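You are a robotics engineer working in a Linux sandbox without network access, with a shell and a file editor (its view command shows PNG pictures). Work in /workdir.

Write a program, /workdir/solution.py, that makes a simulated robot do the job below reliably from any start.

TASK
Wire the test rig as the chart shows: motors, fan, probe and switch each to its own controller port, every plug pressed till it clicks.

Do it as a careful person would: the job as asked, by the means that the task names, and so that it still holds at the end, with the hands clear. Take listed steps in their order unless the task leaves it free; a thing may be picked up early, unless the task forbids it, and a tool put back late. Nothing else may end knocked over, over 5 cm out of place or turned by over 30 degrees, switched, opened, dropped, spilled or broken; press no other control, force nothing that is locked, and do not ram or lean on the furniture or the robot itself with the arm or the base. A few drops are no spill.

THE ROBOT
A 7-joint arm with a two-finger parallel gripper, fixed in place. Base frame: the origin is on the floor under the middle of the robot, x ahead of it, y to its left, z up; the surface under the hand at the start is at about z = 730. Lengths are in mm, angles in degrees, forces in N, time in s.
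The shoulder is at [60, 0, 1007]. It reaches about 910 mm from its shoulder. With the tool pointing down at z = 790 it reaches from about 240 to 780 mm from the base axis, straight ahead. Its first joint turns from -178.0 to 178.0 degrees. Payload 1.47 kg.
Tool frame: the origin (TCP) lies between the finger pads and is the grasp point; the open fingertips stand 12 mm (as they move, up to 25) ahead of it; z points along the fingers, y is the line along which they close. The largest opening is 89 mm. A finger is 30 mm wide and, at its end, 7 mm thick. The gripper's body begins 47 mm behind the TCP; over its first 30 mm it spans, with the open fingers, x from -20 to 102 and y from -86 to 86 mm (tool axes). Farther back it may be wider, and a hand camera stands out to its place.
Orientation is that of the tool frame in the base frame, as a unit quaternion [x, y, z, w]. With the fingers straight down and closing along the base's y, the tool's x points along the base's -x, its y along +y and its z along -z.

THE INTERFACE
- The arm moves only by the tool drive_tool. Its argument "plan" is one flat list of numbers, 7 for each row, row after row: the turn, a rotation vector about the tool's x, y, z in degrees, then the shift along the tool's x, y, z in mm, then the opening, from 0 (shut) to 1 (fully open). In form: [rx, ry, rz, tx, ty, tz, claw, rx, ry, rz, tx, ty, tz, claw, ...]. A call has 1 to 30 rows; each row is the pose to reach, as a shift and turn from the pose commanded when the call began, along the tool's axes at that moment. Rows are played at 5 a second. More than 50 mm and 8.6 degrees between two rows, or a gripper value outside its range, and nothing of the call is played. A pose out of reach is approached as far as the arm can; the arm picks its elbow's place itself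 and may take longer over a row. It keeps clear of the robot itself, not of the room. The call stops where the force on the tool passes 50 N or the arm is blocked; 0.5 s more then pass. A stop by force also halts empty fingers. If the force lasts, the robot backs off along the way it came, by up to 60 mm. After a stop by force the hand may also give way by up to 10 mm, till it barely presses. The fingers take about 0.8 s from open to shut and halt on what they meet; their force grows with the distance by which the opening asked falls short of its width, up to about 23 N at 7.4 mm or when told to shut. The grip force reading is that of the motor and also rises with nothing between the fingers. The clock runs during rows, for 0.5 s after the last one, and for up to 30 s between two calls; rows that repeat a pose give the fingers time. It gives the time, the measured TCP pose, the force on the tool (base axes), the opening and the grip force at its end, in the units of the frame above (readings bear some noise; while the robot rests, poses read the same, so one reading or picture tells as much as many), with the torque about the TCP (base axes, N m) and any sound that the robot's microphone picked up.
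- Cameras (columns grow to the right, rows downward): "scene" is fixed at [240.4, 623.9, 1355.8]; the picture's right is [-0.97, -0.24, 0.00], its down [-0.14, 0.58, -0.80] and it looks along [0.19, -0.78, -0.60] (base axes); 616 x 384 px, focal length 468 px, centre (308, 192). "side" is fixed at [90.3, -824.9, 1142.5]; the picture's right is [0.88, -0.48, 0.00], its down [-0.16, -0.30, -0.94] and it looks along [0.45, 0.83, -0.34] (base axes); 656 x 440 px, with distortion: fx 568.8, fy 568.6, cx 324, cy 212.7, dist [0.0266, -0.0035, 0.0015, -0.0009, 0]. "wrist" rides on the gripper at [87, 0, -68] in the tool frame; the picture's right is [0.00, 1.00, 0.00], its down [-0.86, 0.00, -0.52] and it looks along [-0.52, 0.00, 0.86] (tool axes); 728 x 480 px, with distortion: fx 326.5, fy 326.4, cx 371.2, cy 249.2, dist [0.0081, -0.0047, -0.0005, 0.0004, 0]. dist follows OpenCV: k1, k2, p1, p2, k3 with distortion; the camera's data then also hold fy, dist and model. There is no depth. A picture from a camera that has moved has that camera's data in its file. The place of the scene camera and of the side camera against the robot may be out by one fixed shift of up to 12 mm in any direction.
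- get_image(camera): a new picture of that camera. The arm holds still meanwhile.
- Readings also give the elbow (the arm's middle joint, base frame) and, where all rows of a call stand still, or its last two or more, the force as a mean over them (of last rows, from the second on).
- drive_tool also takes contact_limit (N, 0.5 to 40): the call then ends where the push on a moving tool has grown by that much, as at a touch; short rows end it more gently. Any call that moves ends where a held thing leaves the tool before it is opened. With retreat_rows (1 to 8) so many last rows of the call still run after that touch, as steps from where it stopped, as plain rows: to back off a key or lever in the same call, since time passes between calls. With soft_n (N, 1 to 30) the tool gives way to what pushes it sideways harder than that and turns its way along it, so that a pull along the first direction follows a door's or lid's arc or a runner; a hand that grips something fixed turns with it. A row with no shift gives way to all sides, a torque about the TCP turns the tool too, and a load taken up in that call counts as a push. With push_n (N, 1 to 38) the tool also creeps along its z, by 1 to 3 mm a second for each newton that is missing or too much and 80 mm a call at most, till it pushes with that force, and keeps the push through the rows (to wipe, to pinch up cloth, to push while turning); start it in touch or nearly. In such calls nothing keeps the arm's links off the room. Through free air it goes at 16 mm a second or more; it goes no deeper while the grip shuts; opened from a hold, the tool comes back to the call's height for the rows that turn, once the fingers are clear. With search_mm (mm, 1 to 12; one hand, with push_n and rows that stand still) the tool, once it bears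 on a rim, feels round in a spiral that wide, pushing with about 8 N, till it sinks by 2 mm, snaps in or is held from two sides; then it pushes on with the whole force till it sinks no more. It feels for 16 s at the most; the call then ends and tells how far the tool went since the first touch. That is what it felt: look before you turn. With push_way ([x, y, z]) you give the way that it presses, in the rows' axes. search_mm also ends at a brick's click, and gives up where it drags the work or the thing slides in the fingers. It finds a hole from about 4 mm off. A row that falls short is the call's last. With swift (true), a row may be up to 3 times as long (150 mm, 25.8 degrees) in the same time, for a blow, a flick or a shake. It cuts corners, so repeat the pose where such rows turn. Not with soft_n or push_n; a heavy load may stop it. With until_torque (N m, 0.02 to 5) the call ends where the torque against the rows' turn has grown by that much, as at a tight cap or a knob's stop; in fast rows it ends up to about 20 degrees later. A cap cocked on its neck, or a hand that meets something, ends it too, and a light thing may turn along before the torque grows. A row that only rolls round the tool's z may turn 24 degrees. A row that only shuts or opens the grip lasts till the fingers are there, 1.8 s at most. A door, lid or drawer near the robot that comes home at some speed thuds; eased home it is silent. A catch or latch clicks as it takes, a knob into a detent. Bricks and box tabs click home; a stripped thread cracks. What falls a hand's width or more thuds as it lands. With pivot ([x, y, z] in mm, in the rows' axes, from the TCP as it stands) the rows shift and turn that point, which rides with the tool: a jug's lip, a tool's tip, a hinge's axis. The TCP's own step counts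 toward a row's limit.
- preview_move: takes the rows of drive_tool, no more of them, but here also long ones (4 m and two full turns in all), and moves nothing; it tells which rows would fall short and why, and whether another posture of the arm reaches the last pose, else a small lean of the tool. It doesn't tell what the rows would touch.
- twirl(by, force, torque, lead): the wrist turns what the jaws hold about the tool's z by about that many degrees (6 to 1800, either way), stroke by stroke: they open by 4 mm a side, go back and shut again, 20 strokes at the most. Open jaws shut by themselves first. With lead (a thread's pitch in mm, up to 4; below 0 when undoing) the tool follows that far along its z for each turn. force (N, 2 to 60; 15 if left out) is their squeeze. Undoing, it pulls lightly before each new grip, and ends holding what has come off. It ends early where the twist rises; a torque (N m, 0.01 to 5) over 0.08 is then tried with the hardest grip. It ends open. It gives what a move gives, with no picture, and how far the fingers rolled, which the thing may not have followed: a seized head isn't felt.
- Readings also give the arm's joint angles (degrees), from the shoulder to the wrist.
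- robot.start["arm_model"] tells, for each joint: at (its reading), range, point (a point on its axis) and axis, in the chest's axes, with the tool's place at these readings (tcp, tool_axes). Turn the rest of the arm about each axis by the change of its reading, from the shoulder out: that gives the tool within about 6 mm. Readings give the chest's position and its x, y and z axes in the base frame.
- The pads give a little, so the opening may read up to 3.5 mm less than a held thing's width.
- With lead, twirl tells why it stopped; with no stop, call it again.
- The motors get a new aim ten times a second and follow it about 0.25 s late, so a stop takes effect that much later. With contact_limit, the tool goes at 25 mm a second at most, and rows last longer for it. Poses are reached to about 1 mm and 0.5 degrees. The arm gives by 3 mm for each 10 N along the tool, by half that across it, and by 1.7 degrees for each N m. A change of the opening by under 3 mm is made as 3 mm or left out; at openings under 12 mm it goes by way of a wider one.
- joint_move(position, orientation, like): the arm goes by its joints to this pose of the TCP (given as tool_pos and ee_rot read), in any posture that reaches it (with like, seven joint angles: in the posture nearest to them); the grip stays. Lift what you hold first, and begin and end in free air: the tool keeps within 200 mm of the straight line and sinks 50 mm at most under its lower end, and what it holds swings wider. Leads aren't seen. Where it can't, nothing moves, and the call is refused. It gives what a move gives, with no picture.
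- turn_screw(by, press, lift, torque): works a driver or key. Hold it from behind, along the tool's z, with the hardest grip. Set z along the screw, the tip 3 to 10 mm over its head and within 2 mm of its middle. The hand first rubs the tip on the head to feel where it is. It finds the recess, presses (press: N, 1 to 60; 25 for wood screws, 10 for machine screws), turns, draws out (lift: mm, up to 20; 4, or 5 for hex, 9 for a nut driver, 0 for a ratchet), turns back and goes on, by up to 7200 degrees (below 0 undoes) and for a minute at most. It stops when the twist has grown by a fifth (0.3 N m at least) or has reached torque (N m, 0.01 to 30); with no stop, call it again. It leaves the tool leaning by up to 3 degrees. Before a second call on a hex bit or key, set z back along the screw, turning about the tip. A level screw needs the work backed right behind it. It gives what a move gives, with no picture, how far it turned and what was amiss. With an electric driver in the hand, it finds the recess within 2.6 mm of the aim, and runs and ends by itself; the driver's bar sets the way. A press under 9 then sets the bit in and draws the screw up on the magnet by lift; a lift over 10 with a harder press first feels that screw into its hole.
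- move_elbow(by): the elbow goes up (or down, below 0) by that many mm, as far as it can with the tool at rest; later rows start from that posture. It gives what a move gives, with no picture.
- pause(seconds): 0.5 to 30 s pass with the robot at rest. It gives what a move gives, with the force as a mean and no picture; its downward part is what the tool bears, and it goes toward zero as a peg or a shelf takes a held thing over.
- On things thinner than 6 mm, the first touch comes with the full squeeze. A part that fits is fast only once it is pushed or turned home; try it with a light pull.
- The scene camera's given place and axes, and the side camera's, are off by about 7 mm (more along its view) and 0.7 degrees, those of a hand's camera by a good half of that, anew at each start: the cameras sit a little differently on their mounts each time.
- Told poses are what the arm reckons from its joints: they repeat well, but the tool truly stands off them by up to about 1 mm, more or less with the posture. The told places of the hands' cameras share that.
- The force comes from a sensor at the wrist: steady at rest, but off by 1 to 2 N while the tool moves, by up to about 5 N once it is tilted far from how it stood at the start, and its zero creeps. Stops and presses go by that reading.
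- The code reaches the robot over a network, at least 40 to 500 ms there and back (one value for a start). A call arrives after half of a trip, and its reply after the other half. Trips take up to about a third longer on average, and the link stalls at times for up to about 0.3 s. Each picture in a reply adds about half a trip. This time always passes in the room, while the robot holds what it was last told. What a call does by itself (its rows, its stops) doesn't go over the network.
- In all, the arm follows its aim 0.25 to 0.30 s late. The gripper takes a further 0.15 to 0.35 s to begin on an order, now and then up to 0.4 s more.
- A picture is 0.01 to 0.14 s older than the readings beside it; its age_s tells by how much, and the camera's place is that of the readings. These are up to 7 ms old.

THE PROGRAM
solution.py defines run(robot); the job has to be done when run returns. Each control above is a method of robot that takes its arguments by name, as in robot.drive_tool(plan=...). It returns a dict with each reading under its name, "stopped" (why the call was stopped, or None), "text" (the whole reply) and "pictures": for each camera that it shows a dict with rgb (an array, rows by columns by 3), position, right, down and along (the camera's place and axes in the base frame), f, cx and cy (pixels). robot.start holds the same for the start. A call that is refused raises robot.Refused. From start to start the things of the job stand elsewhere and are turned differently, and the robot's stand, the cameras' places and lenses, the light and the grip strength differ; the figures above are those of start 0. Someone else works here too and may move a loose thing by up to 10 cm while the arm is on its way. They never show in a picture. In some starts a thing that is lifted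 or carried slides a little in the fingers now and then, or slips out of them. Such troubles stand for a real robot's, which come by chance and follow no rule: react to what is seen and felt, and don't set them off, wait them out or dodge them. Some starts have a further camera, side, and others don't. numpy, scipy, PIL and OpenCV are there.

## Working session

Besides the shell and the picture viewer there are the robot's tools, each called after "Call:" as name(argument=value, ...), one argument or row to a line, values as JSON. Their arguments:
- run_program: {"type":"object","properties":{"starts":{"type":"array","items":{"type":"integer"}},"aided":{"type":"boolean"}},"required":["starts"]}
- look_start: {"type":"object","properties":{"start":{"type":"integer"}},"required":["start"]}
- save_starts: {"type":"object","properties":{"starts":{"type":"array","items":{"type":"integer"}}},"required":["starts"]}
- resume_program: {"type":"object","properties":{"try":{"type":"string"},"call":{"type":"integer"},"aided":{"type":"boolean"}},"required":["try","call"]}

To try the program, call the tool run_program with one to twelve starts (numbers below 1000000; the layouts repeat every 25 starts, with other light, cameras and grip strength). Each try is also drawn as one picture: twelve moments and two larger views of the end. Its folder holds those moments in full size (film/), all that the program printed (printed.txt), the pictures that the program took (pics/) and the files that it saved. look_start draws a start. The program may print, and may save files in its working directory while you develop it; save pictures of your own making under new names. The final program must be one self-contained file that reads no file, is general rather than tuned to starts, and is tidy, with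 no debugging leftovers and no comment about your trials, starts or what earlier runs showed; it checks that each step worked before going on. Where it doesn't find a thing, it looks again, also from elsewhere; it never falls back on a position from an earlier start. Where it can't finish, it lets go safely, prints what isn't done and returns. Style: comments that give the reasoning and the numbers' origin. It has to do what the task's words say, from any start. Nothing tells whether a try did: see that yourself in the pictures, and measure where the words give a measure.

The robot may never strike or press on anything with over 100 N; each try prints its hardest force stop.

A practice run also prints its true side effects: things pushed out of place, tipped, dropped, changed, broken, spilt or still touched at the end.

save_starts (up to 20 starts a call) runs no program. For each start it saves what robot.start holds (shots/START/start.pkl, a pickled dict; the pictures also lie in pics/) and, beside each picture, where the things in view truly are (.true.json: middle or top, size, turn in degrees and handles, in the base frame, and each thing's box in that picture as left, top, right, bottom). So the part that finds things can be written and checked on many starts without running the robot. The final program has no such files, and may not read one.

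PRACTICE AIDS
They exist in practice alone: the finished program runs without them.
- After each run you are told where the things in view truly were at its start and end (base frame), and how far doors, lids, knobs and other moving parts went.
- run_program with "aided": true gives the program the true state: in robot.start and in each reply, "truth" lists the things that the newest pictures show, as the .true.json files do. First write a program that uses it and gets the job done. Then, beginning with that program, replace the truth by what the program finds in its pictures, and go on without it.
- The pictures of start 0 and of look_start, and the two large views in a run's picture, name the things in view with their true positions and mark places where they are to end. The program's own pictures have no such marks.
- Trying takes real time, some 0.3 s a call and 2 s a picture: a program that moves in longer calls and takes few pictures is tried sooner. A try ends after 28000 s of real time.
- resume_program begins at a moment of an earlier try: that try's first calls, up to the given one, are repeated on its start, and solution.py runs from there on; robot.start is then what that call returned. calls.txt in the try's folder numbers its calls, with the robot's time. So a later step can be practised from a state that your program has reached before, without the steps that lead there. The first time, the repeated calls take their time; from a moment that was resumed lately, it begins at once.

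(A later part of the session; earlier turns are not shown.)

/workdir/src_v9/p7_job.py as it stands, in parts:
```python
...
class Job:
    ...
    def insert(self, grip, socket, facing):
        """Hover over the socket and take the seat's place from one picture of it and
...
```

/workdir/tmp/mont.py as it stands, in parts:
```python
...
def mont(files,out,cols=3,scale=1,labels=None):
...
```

Call:
run_program(
  starts=[103,105,108,110,111,112,114,116,118,119,120,122],
  aided=false,
)

```text
start 103: the program ran to its end; ended at 2112 s after 1155 calls; force stops 0; side effects: none; picture: runs/034_start103/film.png
truly, at the start (base frame, mm): black motor lead middle [645.0, 229.0, 732.0]; motor lead plug middle [533.0, 244.0, 735.0], turned -86.0 degrees; motor lead plug middle [536.0, 200.0, 735.0], turned -86.0 degrees; red fan lead middle [288.0, -21.0, 732.0]; fan lead plug middle [287.0, 191.0, 735.0], turned -180.0 degrees; fan lead plug middle [290.0, -232.0, 735.0], turned 0.0 degrees; black motor lead middle [372.0, -76.0, 733.0]; motor lead plug middle [351.0, 134.0, 735.0], turned -163.0 degrees; motor lead plug middle [380.0, -287.0, 735.0], turned 3.0 degrees; blue probe lead middle [417.0, -55.0, 732.0]; probe lead plug middle [410.0, 156.0, 735.0], turned -178.0 degrees; probe lead plug middle [424.0, -267.0, 735.0], turned 2.0 degrees; black motor lead middle [612.0, -239.0, 732.0]; motor lead plug middle [499.0, -232.0, 735.0], turned -82.0 degrees; motor lead plug middle [505.0, -276.0, 735.0], turned -82.0 degrees; yellow switch lead middle [371.0, 14.0, 734.0]
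truly, at the end (base frame, mm): black motor lead middle [578.0, 25.0, 795.0]; motor lead plug middle [498.0, 64.0, 778.0], turned -91.0 degrees; motor lead plug middle [620.0, 13.0, 799.0], turned 90.0 degrees; red fan lead middle [620.0, -9.0, 824.0]; fan lead plug middle [621.0, 69.0, 772.0], turned -90.0 degrees; fan lead plug middle [498.0, -31.0, 778.0], turned -90.0 degrees; black motor lead middle [577.0, 108.0, 797.0]; motor lead plug middle [498.0, 1.0, 778.0], turned -90.0 degrees; motor lead plug middle [620.0, 125.0, 799.0], turned -90.0 degrees; blue probe lead middle [553.0, -76.0, 774.0]; probe lead plug middle [620.0, -43.0, 772.0], turned -90.0 degrees; probe lead plug middle [498.0, -95.0, 778.0], turned -89.0 degrees; black motor lead middle [601.0, 9.0, 815.0]; motor lead plug middle [498.0, 33.0, 777.0], turned -90.0 degrees; motor lead plug middle [620.0, -100.0, 800.0], turned 90.0 degrees; yellow switch lead middle [525.0, -108.0, 779.0]

start 105: the program ran to its end; ended at 1901 s after 1130 calls; force stops 0; side effects: none; picture: runs/034_start105/film.png
truly, at the start (base frame, mm): black motor lead middle [694.0, 296.0, 732.0]; motor lead plug middle [596.0, 344.0, 735.0], turned -113.0 degrees; motor lead plug middle [579.0, 303.0, 735.0], turned -113.0 degrees; red fan lead middle [382.0, 69.0, 732.0]; fan lead plug middle [382.0, 281.0, 735.0], turned -180.0 degrees; fan lead plug middle [383.0, -142.0, 735.0], turned 0.0 degrees; black motor lead middle [452.0, -10.0, 732.0]; motor lead plug middle [417.0, 198.0, 735.0], turned -170.0 degrees; motor lead plug middle [487.0, -218.0, 735.0], turned 10.0 degrees; blue probe lead middle [510.0, 44.0, 732.0]; probe lead plug middle [504.0, 255.0, 735.0], turned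 -178.0 degrees; probe lead plug middle [517.0, -168.0, 735.0], turned 2.0 degrees; black motor lead middle [679.0, -217.0, 732.0]; motor lead plug middle [600.0, -136.0, 735.0], turned -124.0 degrees; motor lead plug middle [575.0, -172.0, 735.0], turned -124.0 degrees; yellow switch lead middle [446.0, 130.0, 733.0]
truly, at the end (base frame, mm): black motor lead middle [663.0, 108.0, 809.0]; motor lead plug middle [598.0, 165.0, 777.0], turned -91.0 degrees; motor lead plug middle [720.0, 113.0, 799.0], turned 90.0 degrees; red fan lead middle [683.0, 171.0, 786.0]; fan lead plug middle [598.0, 69.0, 778.0], turned -90.0 degrees; fan lead plug middle [721.0, 169.0, 772.0], turned -90.0 degrees; black motor lead middle [666.0, 126.0, 807.0]; motor lead plug middle [598.0, 101.0, 778.0], turned -91.0 degrees; motor lead plug middle [720.0, 225.0, 799.0], turned -90.0 degrees; blue probe lead middle [662.0, 30.0, 785.0]; probe lead plug middle [720.0, 57.0, 772.0], turned -90.0 degrees; probe lead plug middle [598.0, 5.0, 778.0], turned -90.0 degrees; black motor lead middle [630.0, 23.0, 812.0]; motor lead plug middle [598.0, 133.0, 777.0], turned -91.0 degrees; motor lead plug middle [721.0, 1.0, 800.0], turned -90.0 degrees; yellow switch lead middle [635.0, -16.0, 788.0]

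start 108: the program ran to its end; ended at 1958 s after 1022 calls; force stops 0; side effects: none; picture: runs/034_start108/film.png
truly, at the start (base frame, mm): black motor lead middle [652.0, 152.0, 732.0]; motor lead plug middle [541.0, 175.0, 735.0], turned -91.0 degrees; motor lead plug middle [540.0, 131.0, 735.0], turned -91.0 degrees; red fan lead middle [358.0, -174.0, 734.0]; fan lead plug middle [414.0, 4.0, 738.0], turned 131.0 degrees; fan lead plug middle [377.0, -377.0, 735.0], turned 2.0 degrees; black motor lead middle [310.0, -7.0, 733.0]; motor lead plug middle [294.0, 203.0, 735.0], turned -178.0 degrees; motor lead plug middle [302.0, -214.0, 735.0], turned -13.0 degrees; blue probe lead middle [413.0, -24.0, 732.0]; probe lead plug middle [414.0, 188.0, 735.0], turned 180.0 degrees; probe lead plug middle [412.0, -235.0, 735.0], turned 0.0 degrees; black motor lead middle [636.0, -337.0, 732.0]; motor lead plug middle [523.0, -326.0, 735.0], turned -84.0 degrees; motor lead plug middle [528.0, -370.0, 735.0], turned -84.0 degrees; yellow switch lead middle [356.0, -128.0, 733.0]
truly, at the end (base frame, mm): black motor lead middle [578.0, -38.0, 795.0]; motor lead plug middle [498.0, 15.0, 778.0], turned -90.0 degrees; motor lead plug middle [620.0, -37.0, 799.0], turned 90.0 degrees; red fan lead middle [577.0, 15.0, 790.0]; fan lead plug middle [499.0, -81.0, 778.0], turned -90.0 degrees; fan lead plug middle [621.0, 19.0, 772.0], turned -90.0 degrees; black motor lead middle [609.0, -24.0, 806.0]; motor lead plug middle [620.0, 75.0, 800.0], turned -90.0 degrees; motor lead plug middle [499.0, -49.0, 778.0], turned -90.0 degrees; blue probe lead middle [609.0, -169.0, 810.0]; probe lead plug middle [621.0, -93.0, 772.0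], turned -90.0 degrees; probe lead plug middle [498.0, -145.0, 778.0], turned -90.0 degrees; black motor lead middle [576.0, -99.0, 797.0]; motor lead plug middle [498.0, -17.0, 778.0], turned -90.0 degrees; motor lead plug middle [621.0, -149.0, 800.0], turned 90.0 degrees; yellow switch lead middle [621.0, -127.0, 808.0]

start 110: the program ran to its end; ended at 2086 s after 1278 calls; force stops 0; side effects: none; picture: runs/034_start110/film.png
truly, at the start (base frame, mm): black motor lead middle [644.0, 297.0, 732.0]; motor lead plug middle [545.0, 345.0, 735.0], turned -110.0 degrees; motor lead plug middle [529.0, 304.0, 735.0], turned -110.0 degrees; red fan lead middle [405.0, 17.0, 732.0]; fan lead plug middle [378.0, 227.0, 735.0], turned -169.0 degrees; fan lead plug middle [417.0, -194.0, 735.0], turned 2.0 degrees; black motor lead middle [368.0, 56.0, 732.0]; motor lead plug middle [363.0, 268.0, 735.0], turned -179.0 degrees; motor lead plug middle [372.0, -155.0, 735.0], turned 1.0 degrees; blue probe lead middle [453.0, 31.0, 732.0]; probe lead plug middle [456.0, 242.0, 735.0], turned 179.0 degrees; probe lead plug middle [450.0, -181.0, 735.0], turned -1.0 degrees; black motor lead middle [619.0, -220.0, 732.0]; motor lead plug middle [533.0, -147.0, 735.0], turned -119.0 degrees; motor lead plug middle [512.0, -186.0, 735.0], turned -119.0 degrees; yellow switch lead middle [421.0, 96.0, 732.0]
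truly, at the end (base frame, mm): black motor lead middle [630.0, 104.0, 802.0]; motor lead plug middle [548.0, 165.0, 778.0], turned -90.0 degrees; motor lead plug middle [670.0, 113.0, 801.0], turned 90.0 degrees; red fan lead middle [619.0, 98.0, 787.0]; fan lead plug middle [670.0, 169.0, 772.0], turned -90.0 degrees; fan lead plug middle [548.0, 69.0, 778.0], turned -89.0 degrees; black motor lead middle [668.0, 147.0, 812.0]; motor lead plug middle [548.0, 101.0, 777.0], turned -90.0 degrees; motor lead plug middle [670.0, 225.0, 800.0], turned -90.0 degrees; blue probe lead middle [608.0, 8.0, 777.0]; probe lead plug middle [670.0, 57.0, 772.0], turned -90.0 degrees; probe lead plug middle [548.0, 5.0, 777.0], turned -90.0 degrees; black motor lead middle [643.0, 75.0, 800.0]; motor lead plug middle [548.0, 133.0, 777.0], turned -90.0 degrees; motor lead plug middle [670.0, 1.0, 799.0], turned 90.0 degrees; yellow switch lead middle [599.0, -18.0, 775.0]

start 111: the program ran to its end; ended at 1555 s after 966 calls; force stops 0; side effects: none; picture: runs/034_start111/film.png
truly, at the start (base frame, mm): black motor lead middle [572.0, 252.0, 732.0]; motor lead plug middle [469.0, 299.0, 735.0], turned -103.0 degrees; motor lead plug middle [459.0, 257.0, 735.0], turned -103.0 degrees; red fan lead middle [353.0, -65.0, 732.0]; fan lead plug middle [344.0, 146.0, 735.0], turned -175.0 degrees; fan lead plug middle [356.0, -276.0, 735.0], turned 1.0 degrees; black motor lead middle [304.0, 66.0, 732.0]; motor lead plug middle [287.0, 278.0, 735.0], turned -175.0 degrees; motor lead plug middle [327.0, -145.0, 735.0], turned 8.0 degrees; blue probe lead middle [420.0, 19.0, 732.0]; probe lead plug middle [420.0, 231.0, 735.0], turned -180.0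 degrees; probe lead plug middle [420.0, -193.0, 735.0], turned 0.0 degrees; black motor lead middle [706.0, -202.0, 732.0]; motor lead plug middle [603.0, -168.0, 735.0], turned -95.0 degrees; motor lead plug middle [599.0, -212.0, 735.0], turned -95.0 degrees; yellow switch lead middle [329.0, -19.0, 735.0]
truly, at the end (base frame, mm): black motor lead middle [584.0, 62.0, 804.0]; motor lead plug middle [498.0, 115.0, 778.0], turned -90.0 degrees; motor lead plug middle [620.0, 63.0, 799.0], turned 90.0 degrees; red fan lead middle [584.0, 119.0, 789.0]; fan lead plug middle [498.0, 19.0, 778.0], turned -90.0 degrees; fan lead plug middle [621.0, 119.0, 772.0], turned -90.0 degrees; black motor lead middle [616.0, 85.0, 815.0]; motor lead plug middle [620.0, 175.0, 799.0], turned -90.0 degrees; motor lead plug middle [498.0, 51.0, 778.0], turned -90.0 degrees; blue probe lead middle [552.0, -26.0, 775.0]; probe lead plug middle [620.0, 7.0, 772.0], turned -90.0 degrees; probe lead plug middle [498.0, -46.0, 778.0], turned -90.0 degrees; black motor lead middle [623.0, 37.0, 813.0]; motor lead plug middle [498.0, 83.0, 777.0], turned -90.0 degrees; motor lead plug middle [620.0, -49.0, 799.0], turned -89.0 degrees; yellow switch lead middle [529.0, -57.0, 780.0]

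start 112: the program ran to its end; ended at 2158 s after 1112 calls; force stops 0; side effects: none; picture: runs/034_start112/film.png
truly, at the start (base frame, mm): black motor lead middle [744.0, 237.0, 732.0]; motor lead plug middle [641.0, 279.0, 735.0], turned -107.0 degrees; motor lead plug middle [629.0, 237.0, 735.0], turned -107.0 degrees; red fan lead middle [368.0, -41.0, 733.0]; fan lead plug middle [416.0, 152.0, 735.0], turned 144.0 degrees; fan lead plug middle [382.0, -248.0, 735.0], turned 4.0 degrees; black motor lead middle [351.0, 84.0, 733.0]; motor lead plug middle [338.0, 295.0, 735.0], turned -176.0 degrees; motor lead plug middle [347.0, -126.0, 735.0], turned -6.0 degrees; blue probe lead middle [468.0, 30.0, 732.0]; probe lead plug middle [478.0, 241.0, 735.0], turned 177.0 degrees; probe lead plug middle [458.0, -182.0, 735.0], turned -3.0 degrees; black motor lead middle [682.0, -227.0, 732.0]; motor lead plug middle [583.0, -170.0, 735.0], turned -109.0 degrees; motor lead plug middle [569.0, -212.0, 735.0], turned -109.0 degrees; yellow switch lead middle [440.0, -24.0, 732.0]
truly, at the end (base frame, mm): black motor lead middle [614.0, 58.0, 798.0]; motor lead plug middle [548.0, 115.0, 778.0], turned -90.0 degrees; motor lead plug middle [670.0, 64.0, 801.0], turned 90.0 degrees; red fan lead middle [636.0, 113.0, 789.0]; fan lead plug middle [548.0, 19.0, 778.0], turned -90.0 degrees; fan lead plug middle [670.0, 119.0, 772.0], turned -89.0 degrees; black motor lead middle [670.0, 91.0, 815.0]; motor lead plug middle [670.0, 175.0, 799.0], turned -90.0 degrees; motor lead plug middle [548.0, 51.0, 777.0], turned -90.0 degrees; blue probe lead middle [608.0, -45.0, 777.0]; probe lead plug middle [669.0, 7.0, 772.0],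 turned -90.0 degrees; probe lead plug middle [548.0, -45.0, 778.0], turned -89.0 degrees; black motor lead middle [642.0, 25.0, 803.0]; motor lead plug middle [548.0, 83.0, 777.0], turned -90.0 degrees; motor lead plug middle [670.0, -49.0, 799.0], turned 90.0 degrees; yellow switch lead middle [593.0, -67.0, 775.0]

start 114: the program ran to its end; ended at 2674 s after 1520 calls; force stops 0; side effects: none; picture: runs/034_start114/film.png
truly, at the start (base frame, mm): black motor lead middle [565.0, 190.0, 732.0]; motor lead plug middle [452.0, 194.0, 735.0], turned -81.0 degrees; motor lead plug middle [459.0, 150.0, 735.0], turned -81.0 degrees; red fan lead middle [268.0, -127.0, 732.0]; fan lead plug middle [271.0, 85.0, 735.0], turned 179.0 degrees; fan lead plug middle [265.0, -338.0, 735.0], turned -1.0 degrees; black motor lead middle [289.0, -117.0, 735.0]; motor lead plug middle [375.0, 50.0, 735.0], turned 126.0 degrees; motor lead plug middle [316.0, -316.0, 735.0], turned 24.0 degrees; blue probe lead middle [401.0, -133.0, 732.0]; probe lead plug middle [416.0, 77.0, 735.0], turned 176.0 degrees; probe lead plug middle [387.0, -345.0, 735.0], turned -4.0 degrees; black motor lead middle [581.0, -348.0, 732.0]; motor lead plug middle [480.0, -297.0, 735.0], turned -105.0 degrees; motor lead plug middle [469.0, -340.0, 735.0], turned -105.0 degrees; yellow switch lead middle [311.0, -70.0, 735.0]
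truly, at the end (base frame, mm): black motor lead middle [596.0, 0.0, 814.0]; motor lead plug middle [498.0, 15.0, 778.0], turned -90.0 degrees; motor lead plug middle [620.0, -37.0, 799.0], turned 91.0 degrees; red fan lead middle [541.0, -26.0, 792.0]; fan lead plug middle [496.0, -83.0, 780.0], turned -90.0 degrees; fan lead plug middle [620.0, 19.0, 772.0], turned -90.0 degrees; black motor lead middle [576.0, 67.0, 802.0]; motor lead plug middle [498.0, -49.0, 778.0], turned -89.0 degrees; motor lead plug middle [620.0, 75.0, 800.0], turned -90.0 degrees; blue probe lead middle [562.0, -122.0, 771.0]; probe lead plug middle [620.0, -93.0, 772.0], turned -90.0 degrees; probe lead plug middle [499.0, -145.0, 778.0], turned -88.0 degrees; black motor lead middle [593.0, -75.0, 808.0]; motor lead plug middle [498.0, -17.0, 777.0], turned -91.0 degrees; motor lead plug middle [620.0, -149.0, 800.0], turned 90.0 degrees; yellow switch lead middle [560.0, -131.0, 813.0]
Trouble: no plug could be brought home in the socket at (0, -48, 40).

start 116: the program ran to its end; ended at 3001 s after 1649 calls; force stops 0; side effects: none; picture: runs/034_start116/film.png
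truly, at the start (base frame, mm): black motor lead middle [627.0, 243.0, 732.0]; motor lead plug middle [530.0, 279.0, 735.0], turned -118.0 degrees; motor lead plug middle [510.0, 240.0, 735.0], turned -118.0 degrees; red fan lead middle [241.0, -39.0, 732.0]; fan lead plug middle [221.0, 171.0, 735.0], turned -175.0 degrees; fan lead plug middle [261.0, -250.0, 735.0], turned 5.0 degrees; black motor lead middle [304.0, 92.0, 733.0]; motor lead plug middle [249.0, 295.0, 735.0], turned -167.0 degrees; motor lead plug middle [374.0, -107.0, 735.0], turned 22.0 degrees; blue probe lead middle [335.0, -21.0, 733.0]; probe lead plug middle [363.0, 188.0, 735.0], turned 172.0 degrees; probe lead plug middle [301.0, -229.0, 735.0], turned -9.0 degrees; black motor lead middle [596.0, -195.0, 738.0]; motor lead plug middle [497.0, -178.0, 735.0], turned -58.0 degrees; motor lead plug middle [520.0, -215.0, 735.0], turned -58.0 degrees; yellow switch lead middle [316.0, -39.0, 733.0]
truly, at the end (base frame, mm): black motor lead middle [525.0, 57.0, 814.0]; motor lead plug middle [448.0, 115.0, 778.0], turned -89.0 degrees; motor lead plug middle [570.0, 63.0, 801.0], turned 90.0 degrees; red fan lead middle [496.0, 64.0, 811.0]; fan lead plug middle [571.0, 119.0, 772.0], turned -90.0 degrees; fan lead plug middle [448.0, 19.0, 778.0], turned -90.0 degrees; black motor lead middle [567.0, 83.0, 814.0]; motor lead plug middle [570.0, 175.0, 799.0], turned -90.0 degrees; motor lead plug middle [448.0, 51.0, 777.0], turned -90.0 degrees; blue probe lead middle [504.0, -22.0, 772.0]; probe lead plug middle [570.0, 7.0, 772.0], turned -90.0 degrees; probe lead plug middle [448.0, -45.0, 778.0], turned -90.0 degrees; black motor lead middle [543.0, -16.0, 809.0]; motor lead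 plug middle [448.0, 83.0, 778.0], turned -90.0 degrees; motor lead plug middle [570.0, -49.0, 799.0], turned -90.0 degrees; yellow switch lead middle [529.0, -111.0, 785.0]

start 118: the program ran to its end; ended at 1867 s after 1026 calls; force stops 0; side effects: none; picture: runs/034_start118/film.png
truly, at the start (base frame, mm): black motor lead middle [736.0, 265.0, 732.0]; motor lead plug middle [626.0, 295.0, 735.0], turned -94.0 degrees; motor lead plug middle [623.0, 251.0, 735.0], turned -94.0 degrees; red fan lead middle [393.0, 6.0, 732.0]; fan lead plug middle [388.0, 218.0, 735.0], turned -179.0 degrees; fan lead plug middle [398.0, -205.0, 735.0], turned 1.0 degrees; black motor lead middle [437.0, -38.0, 732.0]; motor lead plug middle [411.0, 172.0, 735.0], turned -173.0 degrees; motor lead plug middle [464.0, -247.0, 735.0], turned 7.0 degrees; blue probe lead middle [507.0, -43.0, 732.0]; probe lead plug middle [505.0, 168.0, 735.0], turned -179.0 degrees; probe lead plug middle [510.0, -255.0, 735.0], turned 1.0 degrees; black motor lead middle [760.0, -261.0, 732.0]; motor lead plug middle [654.0, -220.0, 735.0], turned -100.0 degrees; motor lead plug middle [646.0, -263.0, 735.0], turned -100.0 degrees; yellow switch lead middle [450.0, 66.0, 732.0]
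truly, at the end (base frame, mm): black motor lead middle [632.0, 69.0, 820.0]; motor lead plug middle [598.0, 115.0, 778.0], turned -91.0 degrees; motor lead plug middle [721.0, 63.0, 800.0], turned 90.0 degrees; red fan lead middle [682.0, 119.0, 788.0]; fan lead plug middle [598.0, 19.0, 778.0], turned -91.0 degrees; fan lead plug middle [720.0, 119.0, 772.0], turned -90.0 degrees; black motor lead middle [648.0, 76.0, 821.0]; motor lead plug middle [598.0, 51.0, 777.0], turned -90.0 degrees; motor lead plug middle [720.0, 175.0, 800.0], turned -90.0 degrees; blue probe lead middle [655.0, -26.0, 781.0]; probe lead plug middle [721.0, 7.0, 772.0], turned -89.0 degrees; probe lead plug middle [598.0, -45.0, 778.0], turned -89.0 degrees; black motor lead middle [685.0, 13.0, 797.0]; motor lead plug middle [598.0, 83.0, 778.0], turned -91.0 degrees; motor lead plug middle [721.0, -49.0, 800.0], turned 90.0 degrees; yellow switch lead middle [648.0, -66.0, 775.0]

start 119: the program ran to its end; ended at 1785 s after 1007 calls; force stops 0; side effects: none; picture: runs/034_start119/film.png
truly, at the start (base frame, mm): black motor lead middle [607.0, 162.0, 732.0]; motor lead plug middle [496.0, 187.0, 735.0], turned -91.0 degrees; motor lead plug middle [495.0, 143.0, 735.0], turned -91.0 degrees; red fan lead middle [274.0, -66.0, 732.0]; fan lead plug middle [267.0, 146.0, 735.0], turned -178.0 degrees; fan lead plug middle [281.0, -277.0, 735.0], turned 2.0 degrees; black motor lead middle [299.0, -123.0, 732.0]; motor lead plug middle [300.0, 88.0, 735.0], turned 180.0 degrees; motor lead plug middle [298.0, -335.0, 735.0], turned 0.0 degrees; blue probe lead middle [403.0, -108.0, 735.0]; probe lead plug middle [477.0, 82.0, 747.0], turned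 147.0 degrees; probe lead plug middle [389.0, -317.0, 735.0], turned 6.0 degrees; black motor lead middle [590.0, -341.0, 732.0]; motor lead plug middle [483.0, -305.0, 735.0], turned -97.0 degrees; motor lead plug middle [478.0, -349.0, 735.0], turned -97.0 degrees; yellow switch lead middle [397.0, 8.0, 733.0]
truly, at the end (base frame, mm): black motor lead middle [580.0, -23.0, 792.0]; motor lead plug middle [498.0, 15.0, 777.0], turned -90.0 degrees; motor lead plug middle [620.0, -37.0, 799.0], turned 90.0 degrees; red fan lead middle [577.0, 24.0, 783.0]; fan lead plug middle [498.0, -81.0, 778.0], turned -90.0 degrees; fan lead plug middle [620.0, 21.0, 772.0], turned -91.0 degrees; black motor lead middle [614.0, 12.0, 798.0]; motor lead plug middle [498.0, -49.0, 777.0], turned -90.0 degrees; motor lead plug middle [620.0, 75.0, 799.0], turned -90.0 degrees; blue probe lead middle [561.0, -142.0, 780.0]; probe lead plug middle [620.0, -93.0, 771.0], turned -89.0 degrees; probe lead plug middle [498.0, -145.0, 778.0], turned -89.0 degrees; black motor lead middle [589.0, -88.0, 808.0]; motor lead plug middle [498.0, -17.0, 778.0], turned -90.0 degrees; motor lead plug middle [620.0, -148.0, 799.0], turned 90.0 degrees; yellow switch lead middle [569.0, -212.0, 784.0]

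start 120: the program ran to its end; ended at 1852 s after 1069 calls; force stops 0; side effects: none; picture: runs/034_start120/film.png
truly, at the start (base frame, mm): black motor lead middle [597.0, 275.0, 732.0]; motor lead plug middle [485.0, 289.0, 735.0], turned -86.0 degrees; motor lead plug middle [488.0, 246.0, 735.0], turned -86.0 degrees; red fan lead middle [237.0, 43.0, 732.0]; fan lead plug middle [226.0, 255.0, 735.0], turned -177.0 degrees; fan lead plug middle [248.0, -168.0, 735.0], turned 3.0 degrees; black motor lead middle [289.0, -3.0, 732.0]; motor lead plug middle [285.0, 208.0, 735.0], turned -179.0 degrees; motor lead plug middle [293.0, -215.0, 735.0], turned 1.0 degrees; blue probe lead middle [372.0, 6.0, 732.0]; probe lead plug middle [357.0, 217.0, 735.0], turned -176.0 degrees; probe lead plug middle [388.0, -205.0, 735.0], turned 4.0 degrees; black motor lead middle [580.0, -230.0, 732.0]; motor lead plug middle [470.0, -205.0, 735.0], turned -92.0 degrees; motor lead plug middle [469.0, -249.0, 735.0], turned -92.0 degrees; yellow switch lead middle [311.0, 53.0, 732.0]
truly, at the end (base frame, mm): black motor lead middle [546.0, 82.0, 808.0]; motor lead plug middle [449.0, 115.0, 778.0], turned -90.0 degrees; motor lead plug middle [570.0, 63.0, 799.0], turned 90.0 degrees; red fan lead middle [530.0, 122.0, 787.0]; fan lead plug middle [448.0, 19.0, 779.0], turned -90.0 degrees; fan lead plug middle [570.0, 119.0, 772.0], turned -90.0 degrees; black motor lead middle [526.0, 158.0, 797.0]; motor lead plug middle [448.0, 51.0, 778.0], turned -90.0 degrees; motor lead plug middle [570.0, 175.0, 799.0], turned -90.0 degrees; blue probe lead middle [502.0, -27.0, 774.0]; probe lead plug middle [570.0, 7.0, 772.0], turned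 -89.0 degrees; probe lead plug middle [448.0, -46.0, 779.0], turned -88.0 degrees; black motor lead middle [476.0, -16.0, 826.0]; motor lead plug middle [448.0, 83.0, 777.0], turned -91.0 degrees; motor lead plug middle [570.0, -49.0, 799.0], turned 90.0 degrees; yellow switch lead middle [503.0, -68.0, 783.0]

start 122: the program ran to its end; ended at 1578 s after 997 calls; force stops 0; side effects: none; picture: runs/034_start122/film.png
truly, at the start (base frame, mm): black motor lead middle [686.0, 284.0, 732.0]; motor lead plug middle [575.0, 309.0, 735.0], turned -92.0 degrees; motor lead plug middle [574.0, 265.0, 735.0], turned -92.0 degrees; red fan lead middle [392.0, 75.0, 732.0]; fan lead plug middle [395.0, 287.0, 735.0], turned 179.0 degrees; fan lead plug middle [390.0, -136.0, 735.0], turned -1.0 degrees; black motor lead middle [491.0, -81.0, 732.0]; motor lead plug middle [425.0, 119.0, 735.0], turned -163.0 degrees; motor lead plug middle [542.0, -283.0, 735.0], turned 6.0 degrees; blue probe lead middle [516.0, -36.0, 733.0]; probe lead plug middle [516.0, 175.0, 735.0], turned -175.0 degrees; probe lead plug middle [487.0, -243.0, 735.0], turned -11.0 degrees; black motor lead middle [791.0, -205.0, 732.0]; motor lead plug middle [701.0, -173.0, 735.0], turned -86.0 degrees; motor lead plug middle [704.0, -217.0, 735.0], turned -86.0 degrees; yellow switch lead middle [457.0, 88.0, 733.0]
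truly, at the end (base frame, mm): black motor lead middle [685.0, 67.0, 803.0]; motor lead plug middle [598.0, 115.0, 777.0], turned -90.0 degrees; motor lead plug middle [720.0, 63.0, 799.0], turned 90.0 degrees; red fan lead middle [718.0, 32.0, 805.0]; fan lead plug middle [721.0, 119.0, 772.0], turned -90.0 degrees; fan lead plug middle [598.0, 19.0, 778.0], turned -90.0 degrees; black motor lead middle [675.0, 159.0, 798.0]; motor lead plug middle [598.0, 51.0, 777.0], turned -90.0 degrees; motor lead plug middle [720.0, 175.0, 799.0], turned -90.0 degrees; blue probe lead middle [654.0, -27.0, 778.0]; probe lead plug middle [720.0, 7.0, 771.0], turned -89.0 degrees; probe lead plug middle [598.0, -45.0, 778.0], turned -89.0 degrees; black motor lead middle [693.0, -1.0, 796.0]; motor lead plug middle [598.0, 83.0, 777.0], turned -91.0 degrees; motor lead plug middle [720.0, -49.0, 799.0], turned -90.0 degrees; yellow switch lead middle [631.0, -65.0, 773.0]
```

```bash
cd /workdir; ls runs/034_start114/ runs/034_start114/film; cat runs/034_start114/printed.txt; ls runs/034_start114/pics | tail -8; tail -30 runs/034_start114/calls.txt | cut -c1-220; cat tmp/mont.py
```

```text
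runs/034_start114/:
calls.txt
film
film.png
pics
printed.txt
solution.py

runs/034_start114/film:
00_0s.png
01_59s.png
02_140s.png
03_234s.png
04_375s.png
05_576s.png
06_902s.png
07_1139s.png
08_1418s.png
09_1748s.png
10_2397s.png
11_2674s.png
Trouble: no plug could be brought home in the socket at (0, -48, 40).
979_wrist.json
979_wrist.png
984_wrist.json
984_wrist.png
987_wrist.json
987_wrist.png
992_wrist.json
992_wrist.png
1491 2622.0 s drive_tool
1492 2623.1 s drive_tool
1493 2624.1 s drive_tool
1494 2625.1 s drive_tool
1495 2626.2 s drive_tool
1496 2627.2 s drive_tool
1497 2628.2 s drive_tool
1498 2629.2 s drive_tool
1499 2630.2 s drive_tool
1500 2631.2 s drive_tool
1501 2632.2 s drive_tool
1502 2633.2 s drive_tool
1503 2634.2 s drive_tool
1504 2635.2 s drive_tool
1505 2636.2 s drive_tool
1506 2637.3 s drive_tool
1507 2639.5 s drive_tool
1508 2648.0 s drive_tool
1509 2650.2 s drive_tool
1510 2654.1 s joint_move
1511 2654.2 s get_image
1512 2656.9 s joint_move
1513 2657.0 s get_image
1514 2660.8 s joint_move
1515 2660.9 s get_image
1516 2662.4 s joint_move
1517 2662.5 s get_image
1518 2665.9 s joint_move
1519 2666.0 s get_image
1520 2673.8 s joint_move
import sys,numpy as np
from PIL import Image, ImageDraw
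def mont(files,out,cols=3,scale=1,labels=None):
    ims=[Image.open(f).convert('RGB') if isinstance(f,str) else Image.fromarray(f) for f in files]
    w=max(i.width for i in ims);h=max(i.height for i in ims)
    rows=(len(ims)+cols-1)//cols
    M=Image.new('RGB',(w*cols,h*rows))
    for k,i in enumerate(ims):
        if labels: ImageDraw.Draw(i).text((3,3),str(labels[k]),fill=(255,255,0))
        M.paste(i,(k%cols*w,k//cols*h))
    if scale!=1: M=M.resize((int(M.width*scale),int(M.height*scale)),Image.LANCZOS)
    M.save(out)
```

View /workdir/runs/034_start114/film.png

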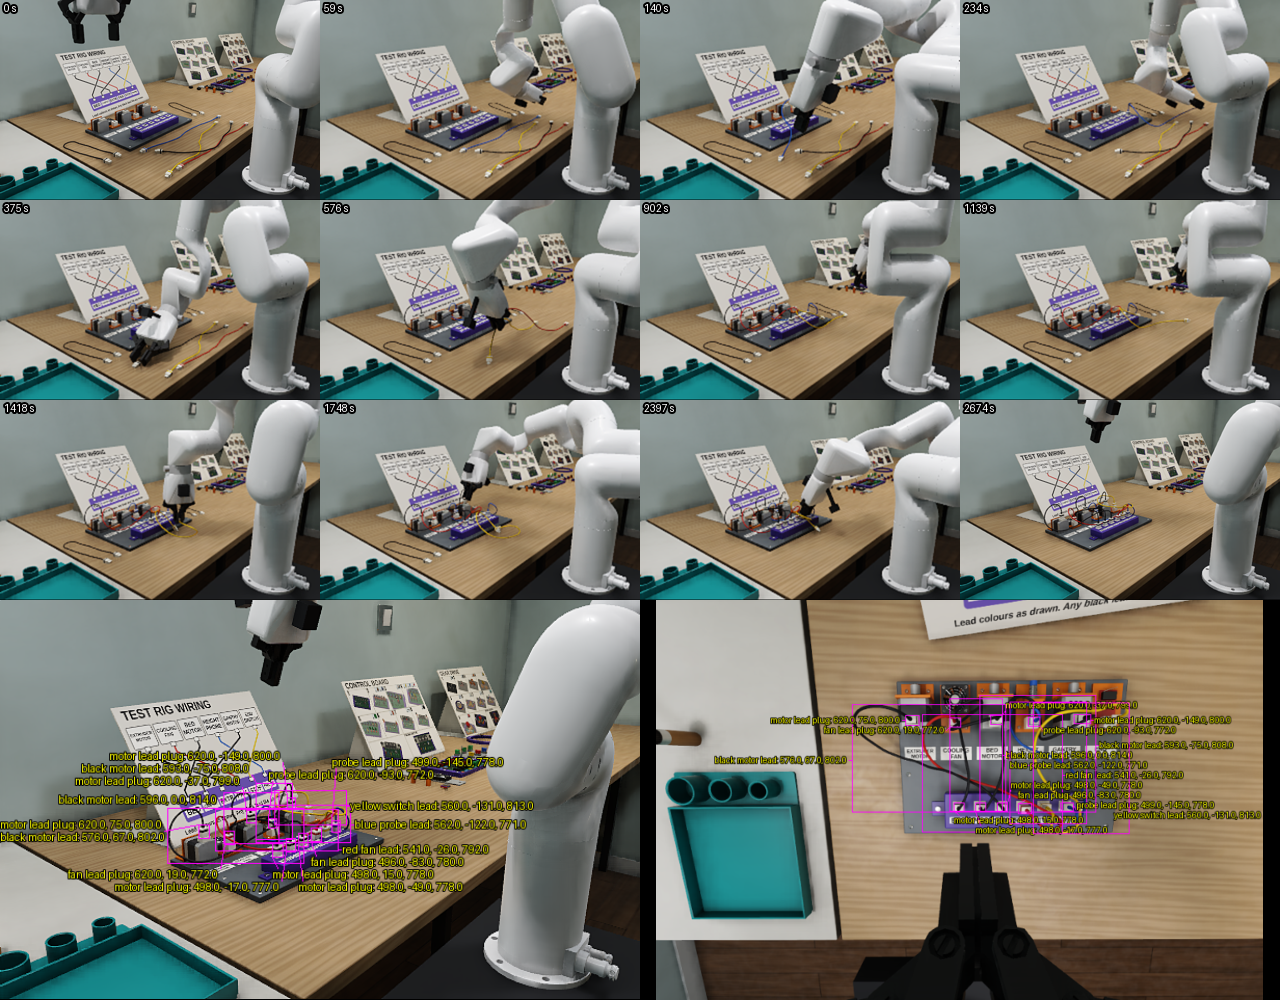

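```bash
cd /workdir && ls runs/034_start114/pics | grep png | sort -n | tail -8; python - <<'E'
import sys,glob,re
sys.path.insert(0,'tmp')
from mont import mont
fs=sorted(glob.glob('runs/034_start114/pics/*_wrist.png'),key=lambda f:int(re.search(r'/(\d+)_',f).group(1)))[-6:]
mont(fs,'tmp/a.png',cols=2,labels=fs)
E
```

```text
1477_wrist.png
1494_wrist.png
1506_wrist.png
1582_wrist.png
1585_wrist.png
1587_wrist.png
1589_wrist.png
1591_wrist.png
```

View /workdir/tmp/a.png

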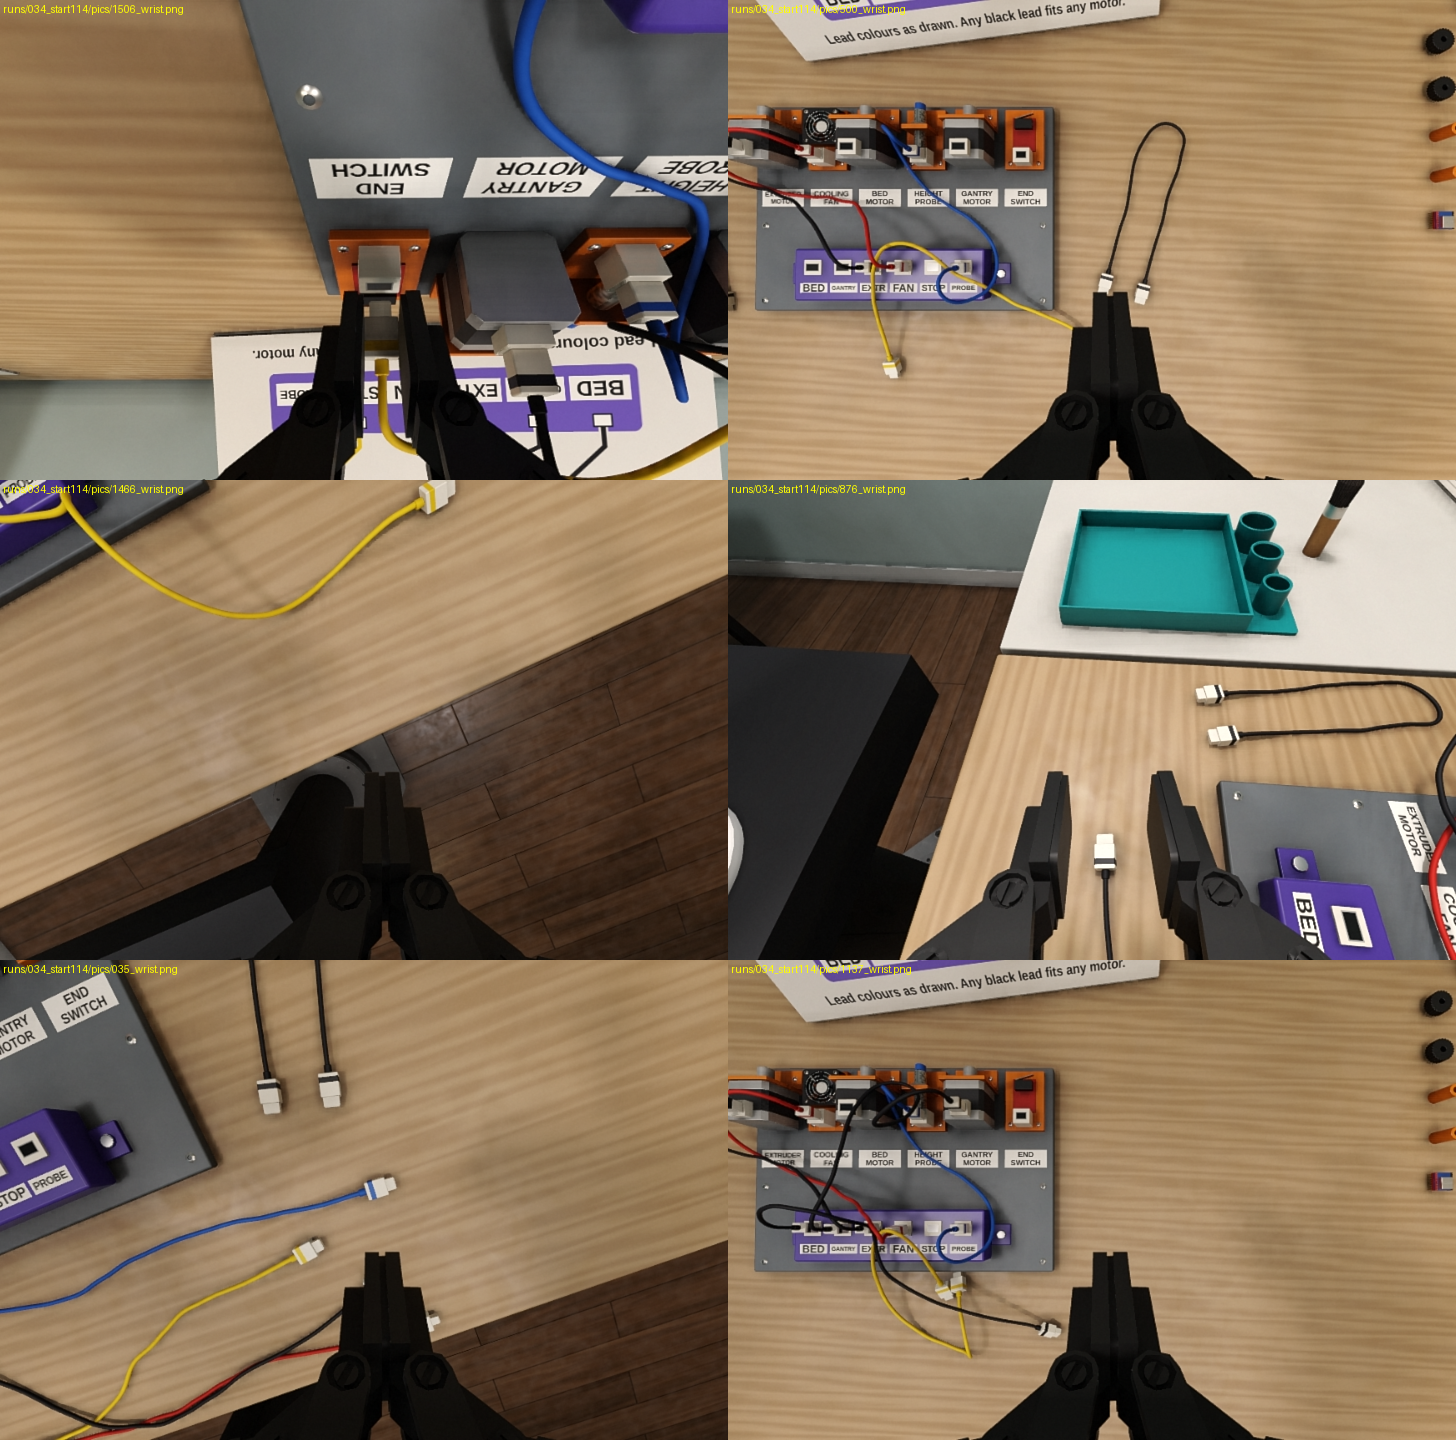

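```bash
cd /workdir && cat > tmp/ends.py <<'E'
import sys,glob,re,json,numpy as np
sys.path.insert(0,'tmp')
from mont import mont
from PIL import Image
def last(run,s,n):
    return sorted(glob.glob(f'runs/{run}_start{s}/pics/*_wrist.png'),key=lambda f:int(re.search(r'pics/(\d+)_',f).group(1)))[-n:]
if __name__=='__main__':
    fs=last(sys.argv[1],sys.argv[2],int(sys.argv[3]))
    mont(fs,'tmp/a.png',cols=2,labels=fs)
E
python tmp/ends.py 034 114 6
```

```text
(no output)
```

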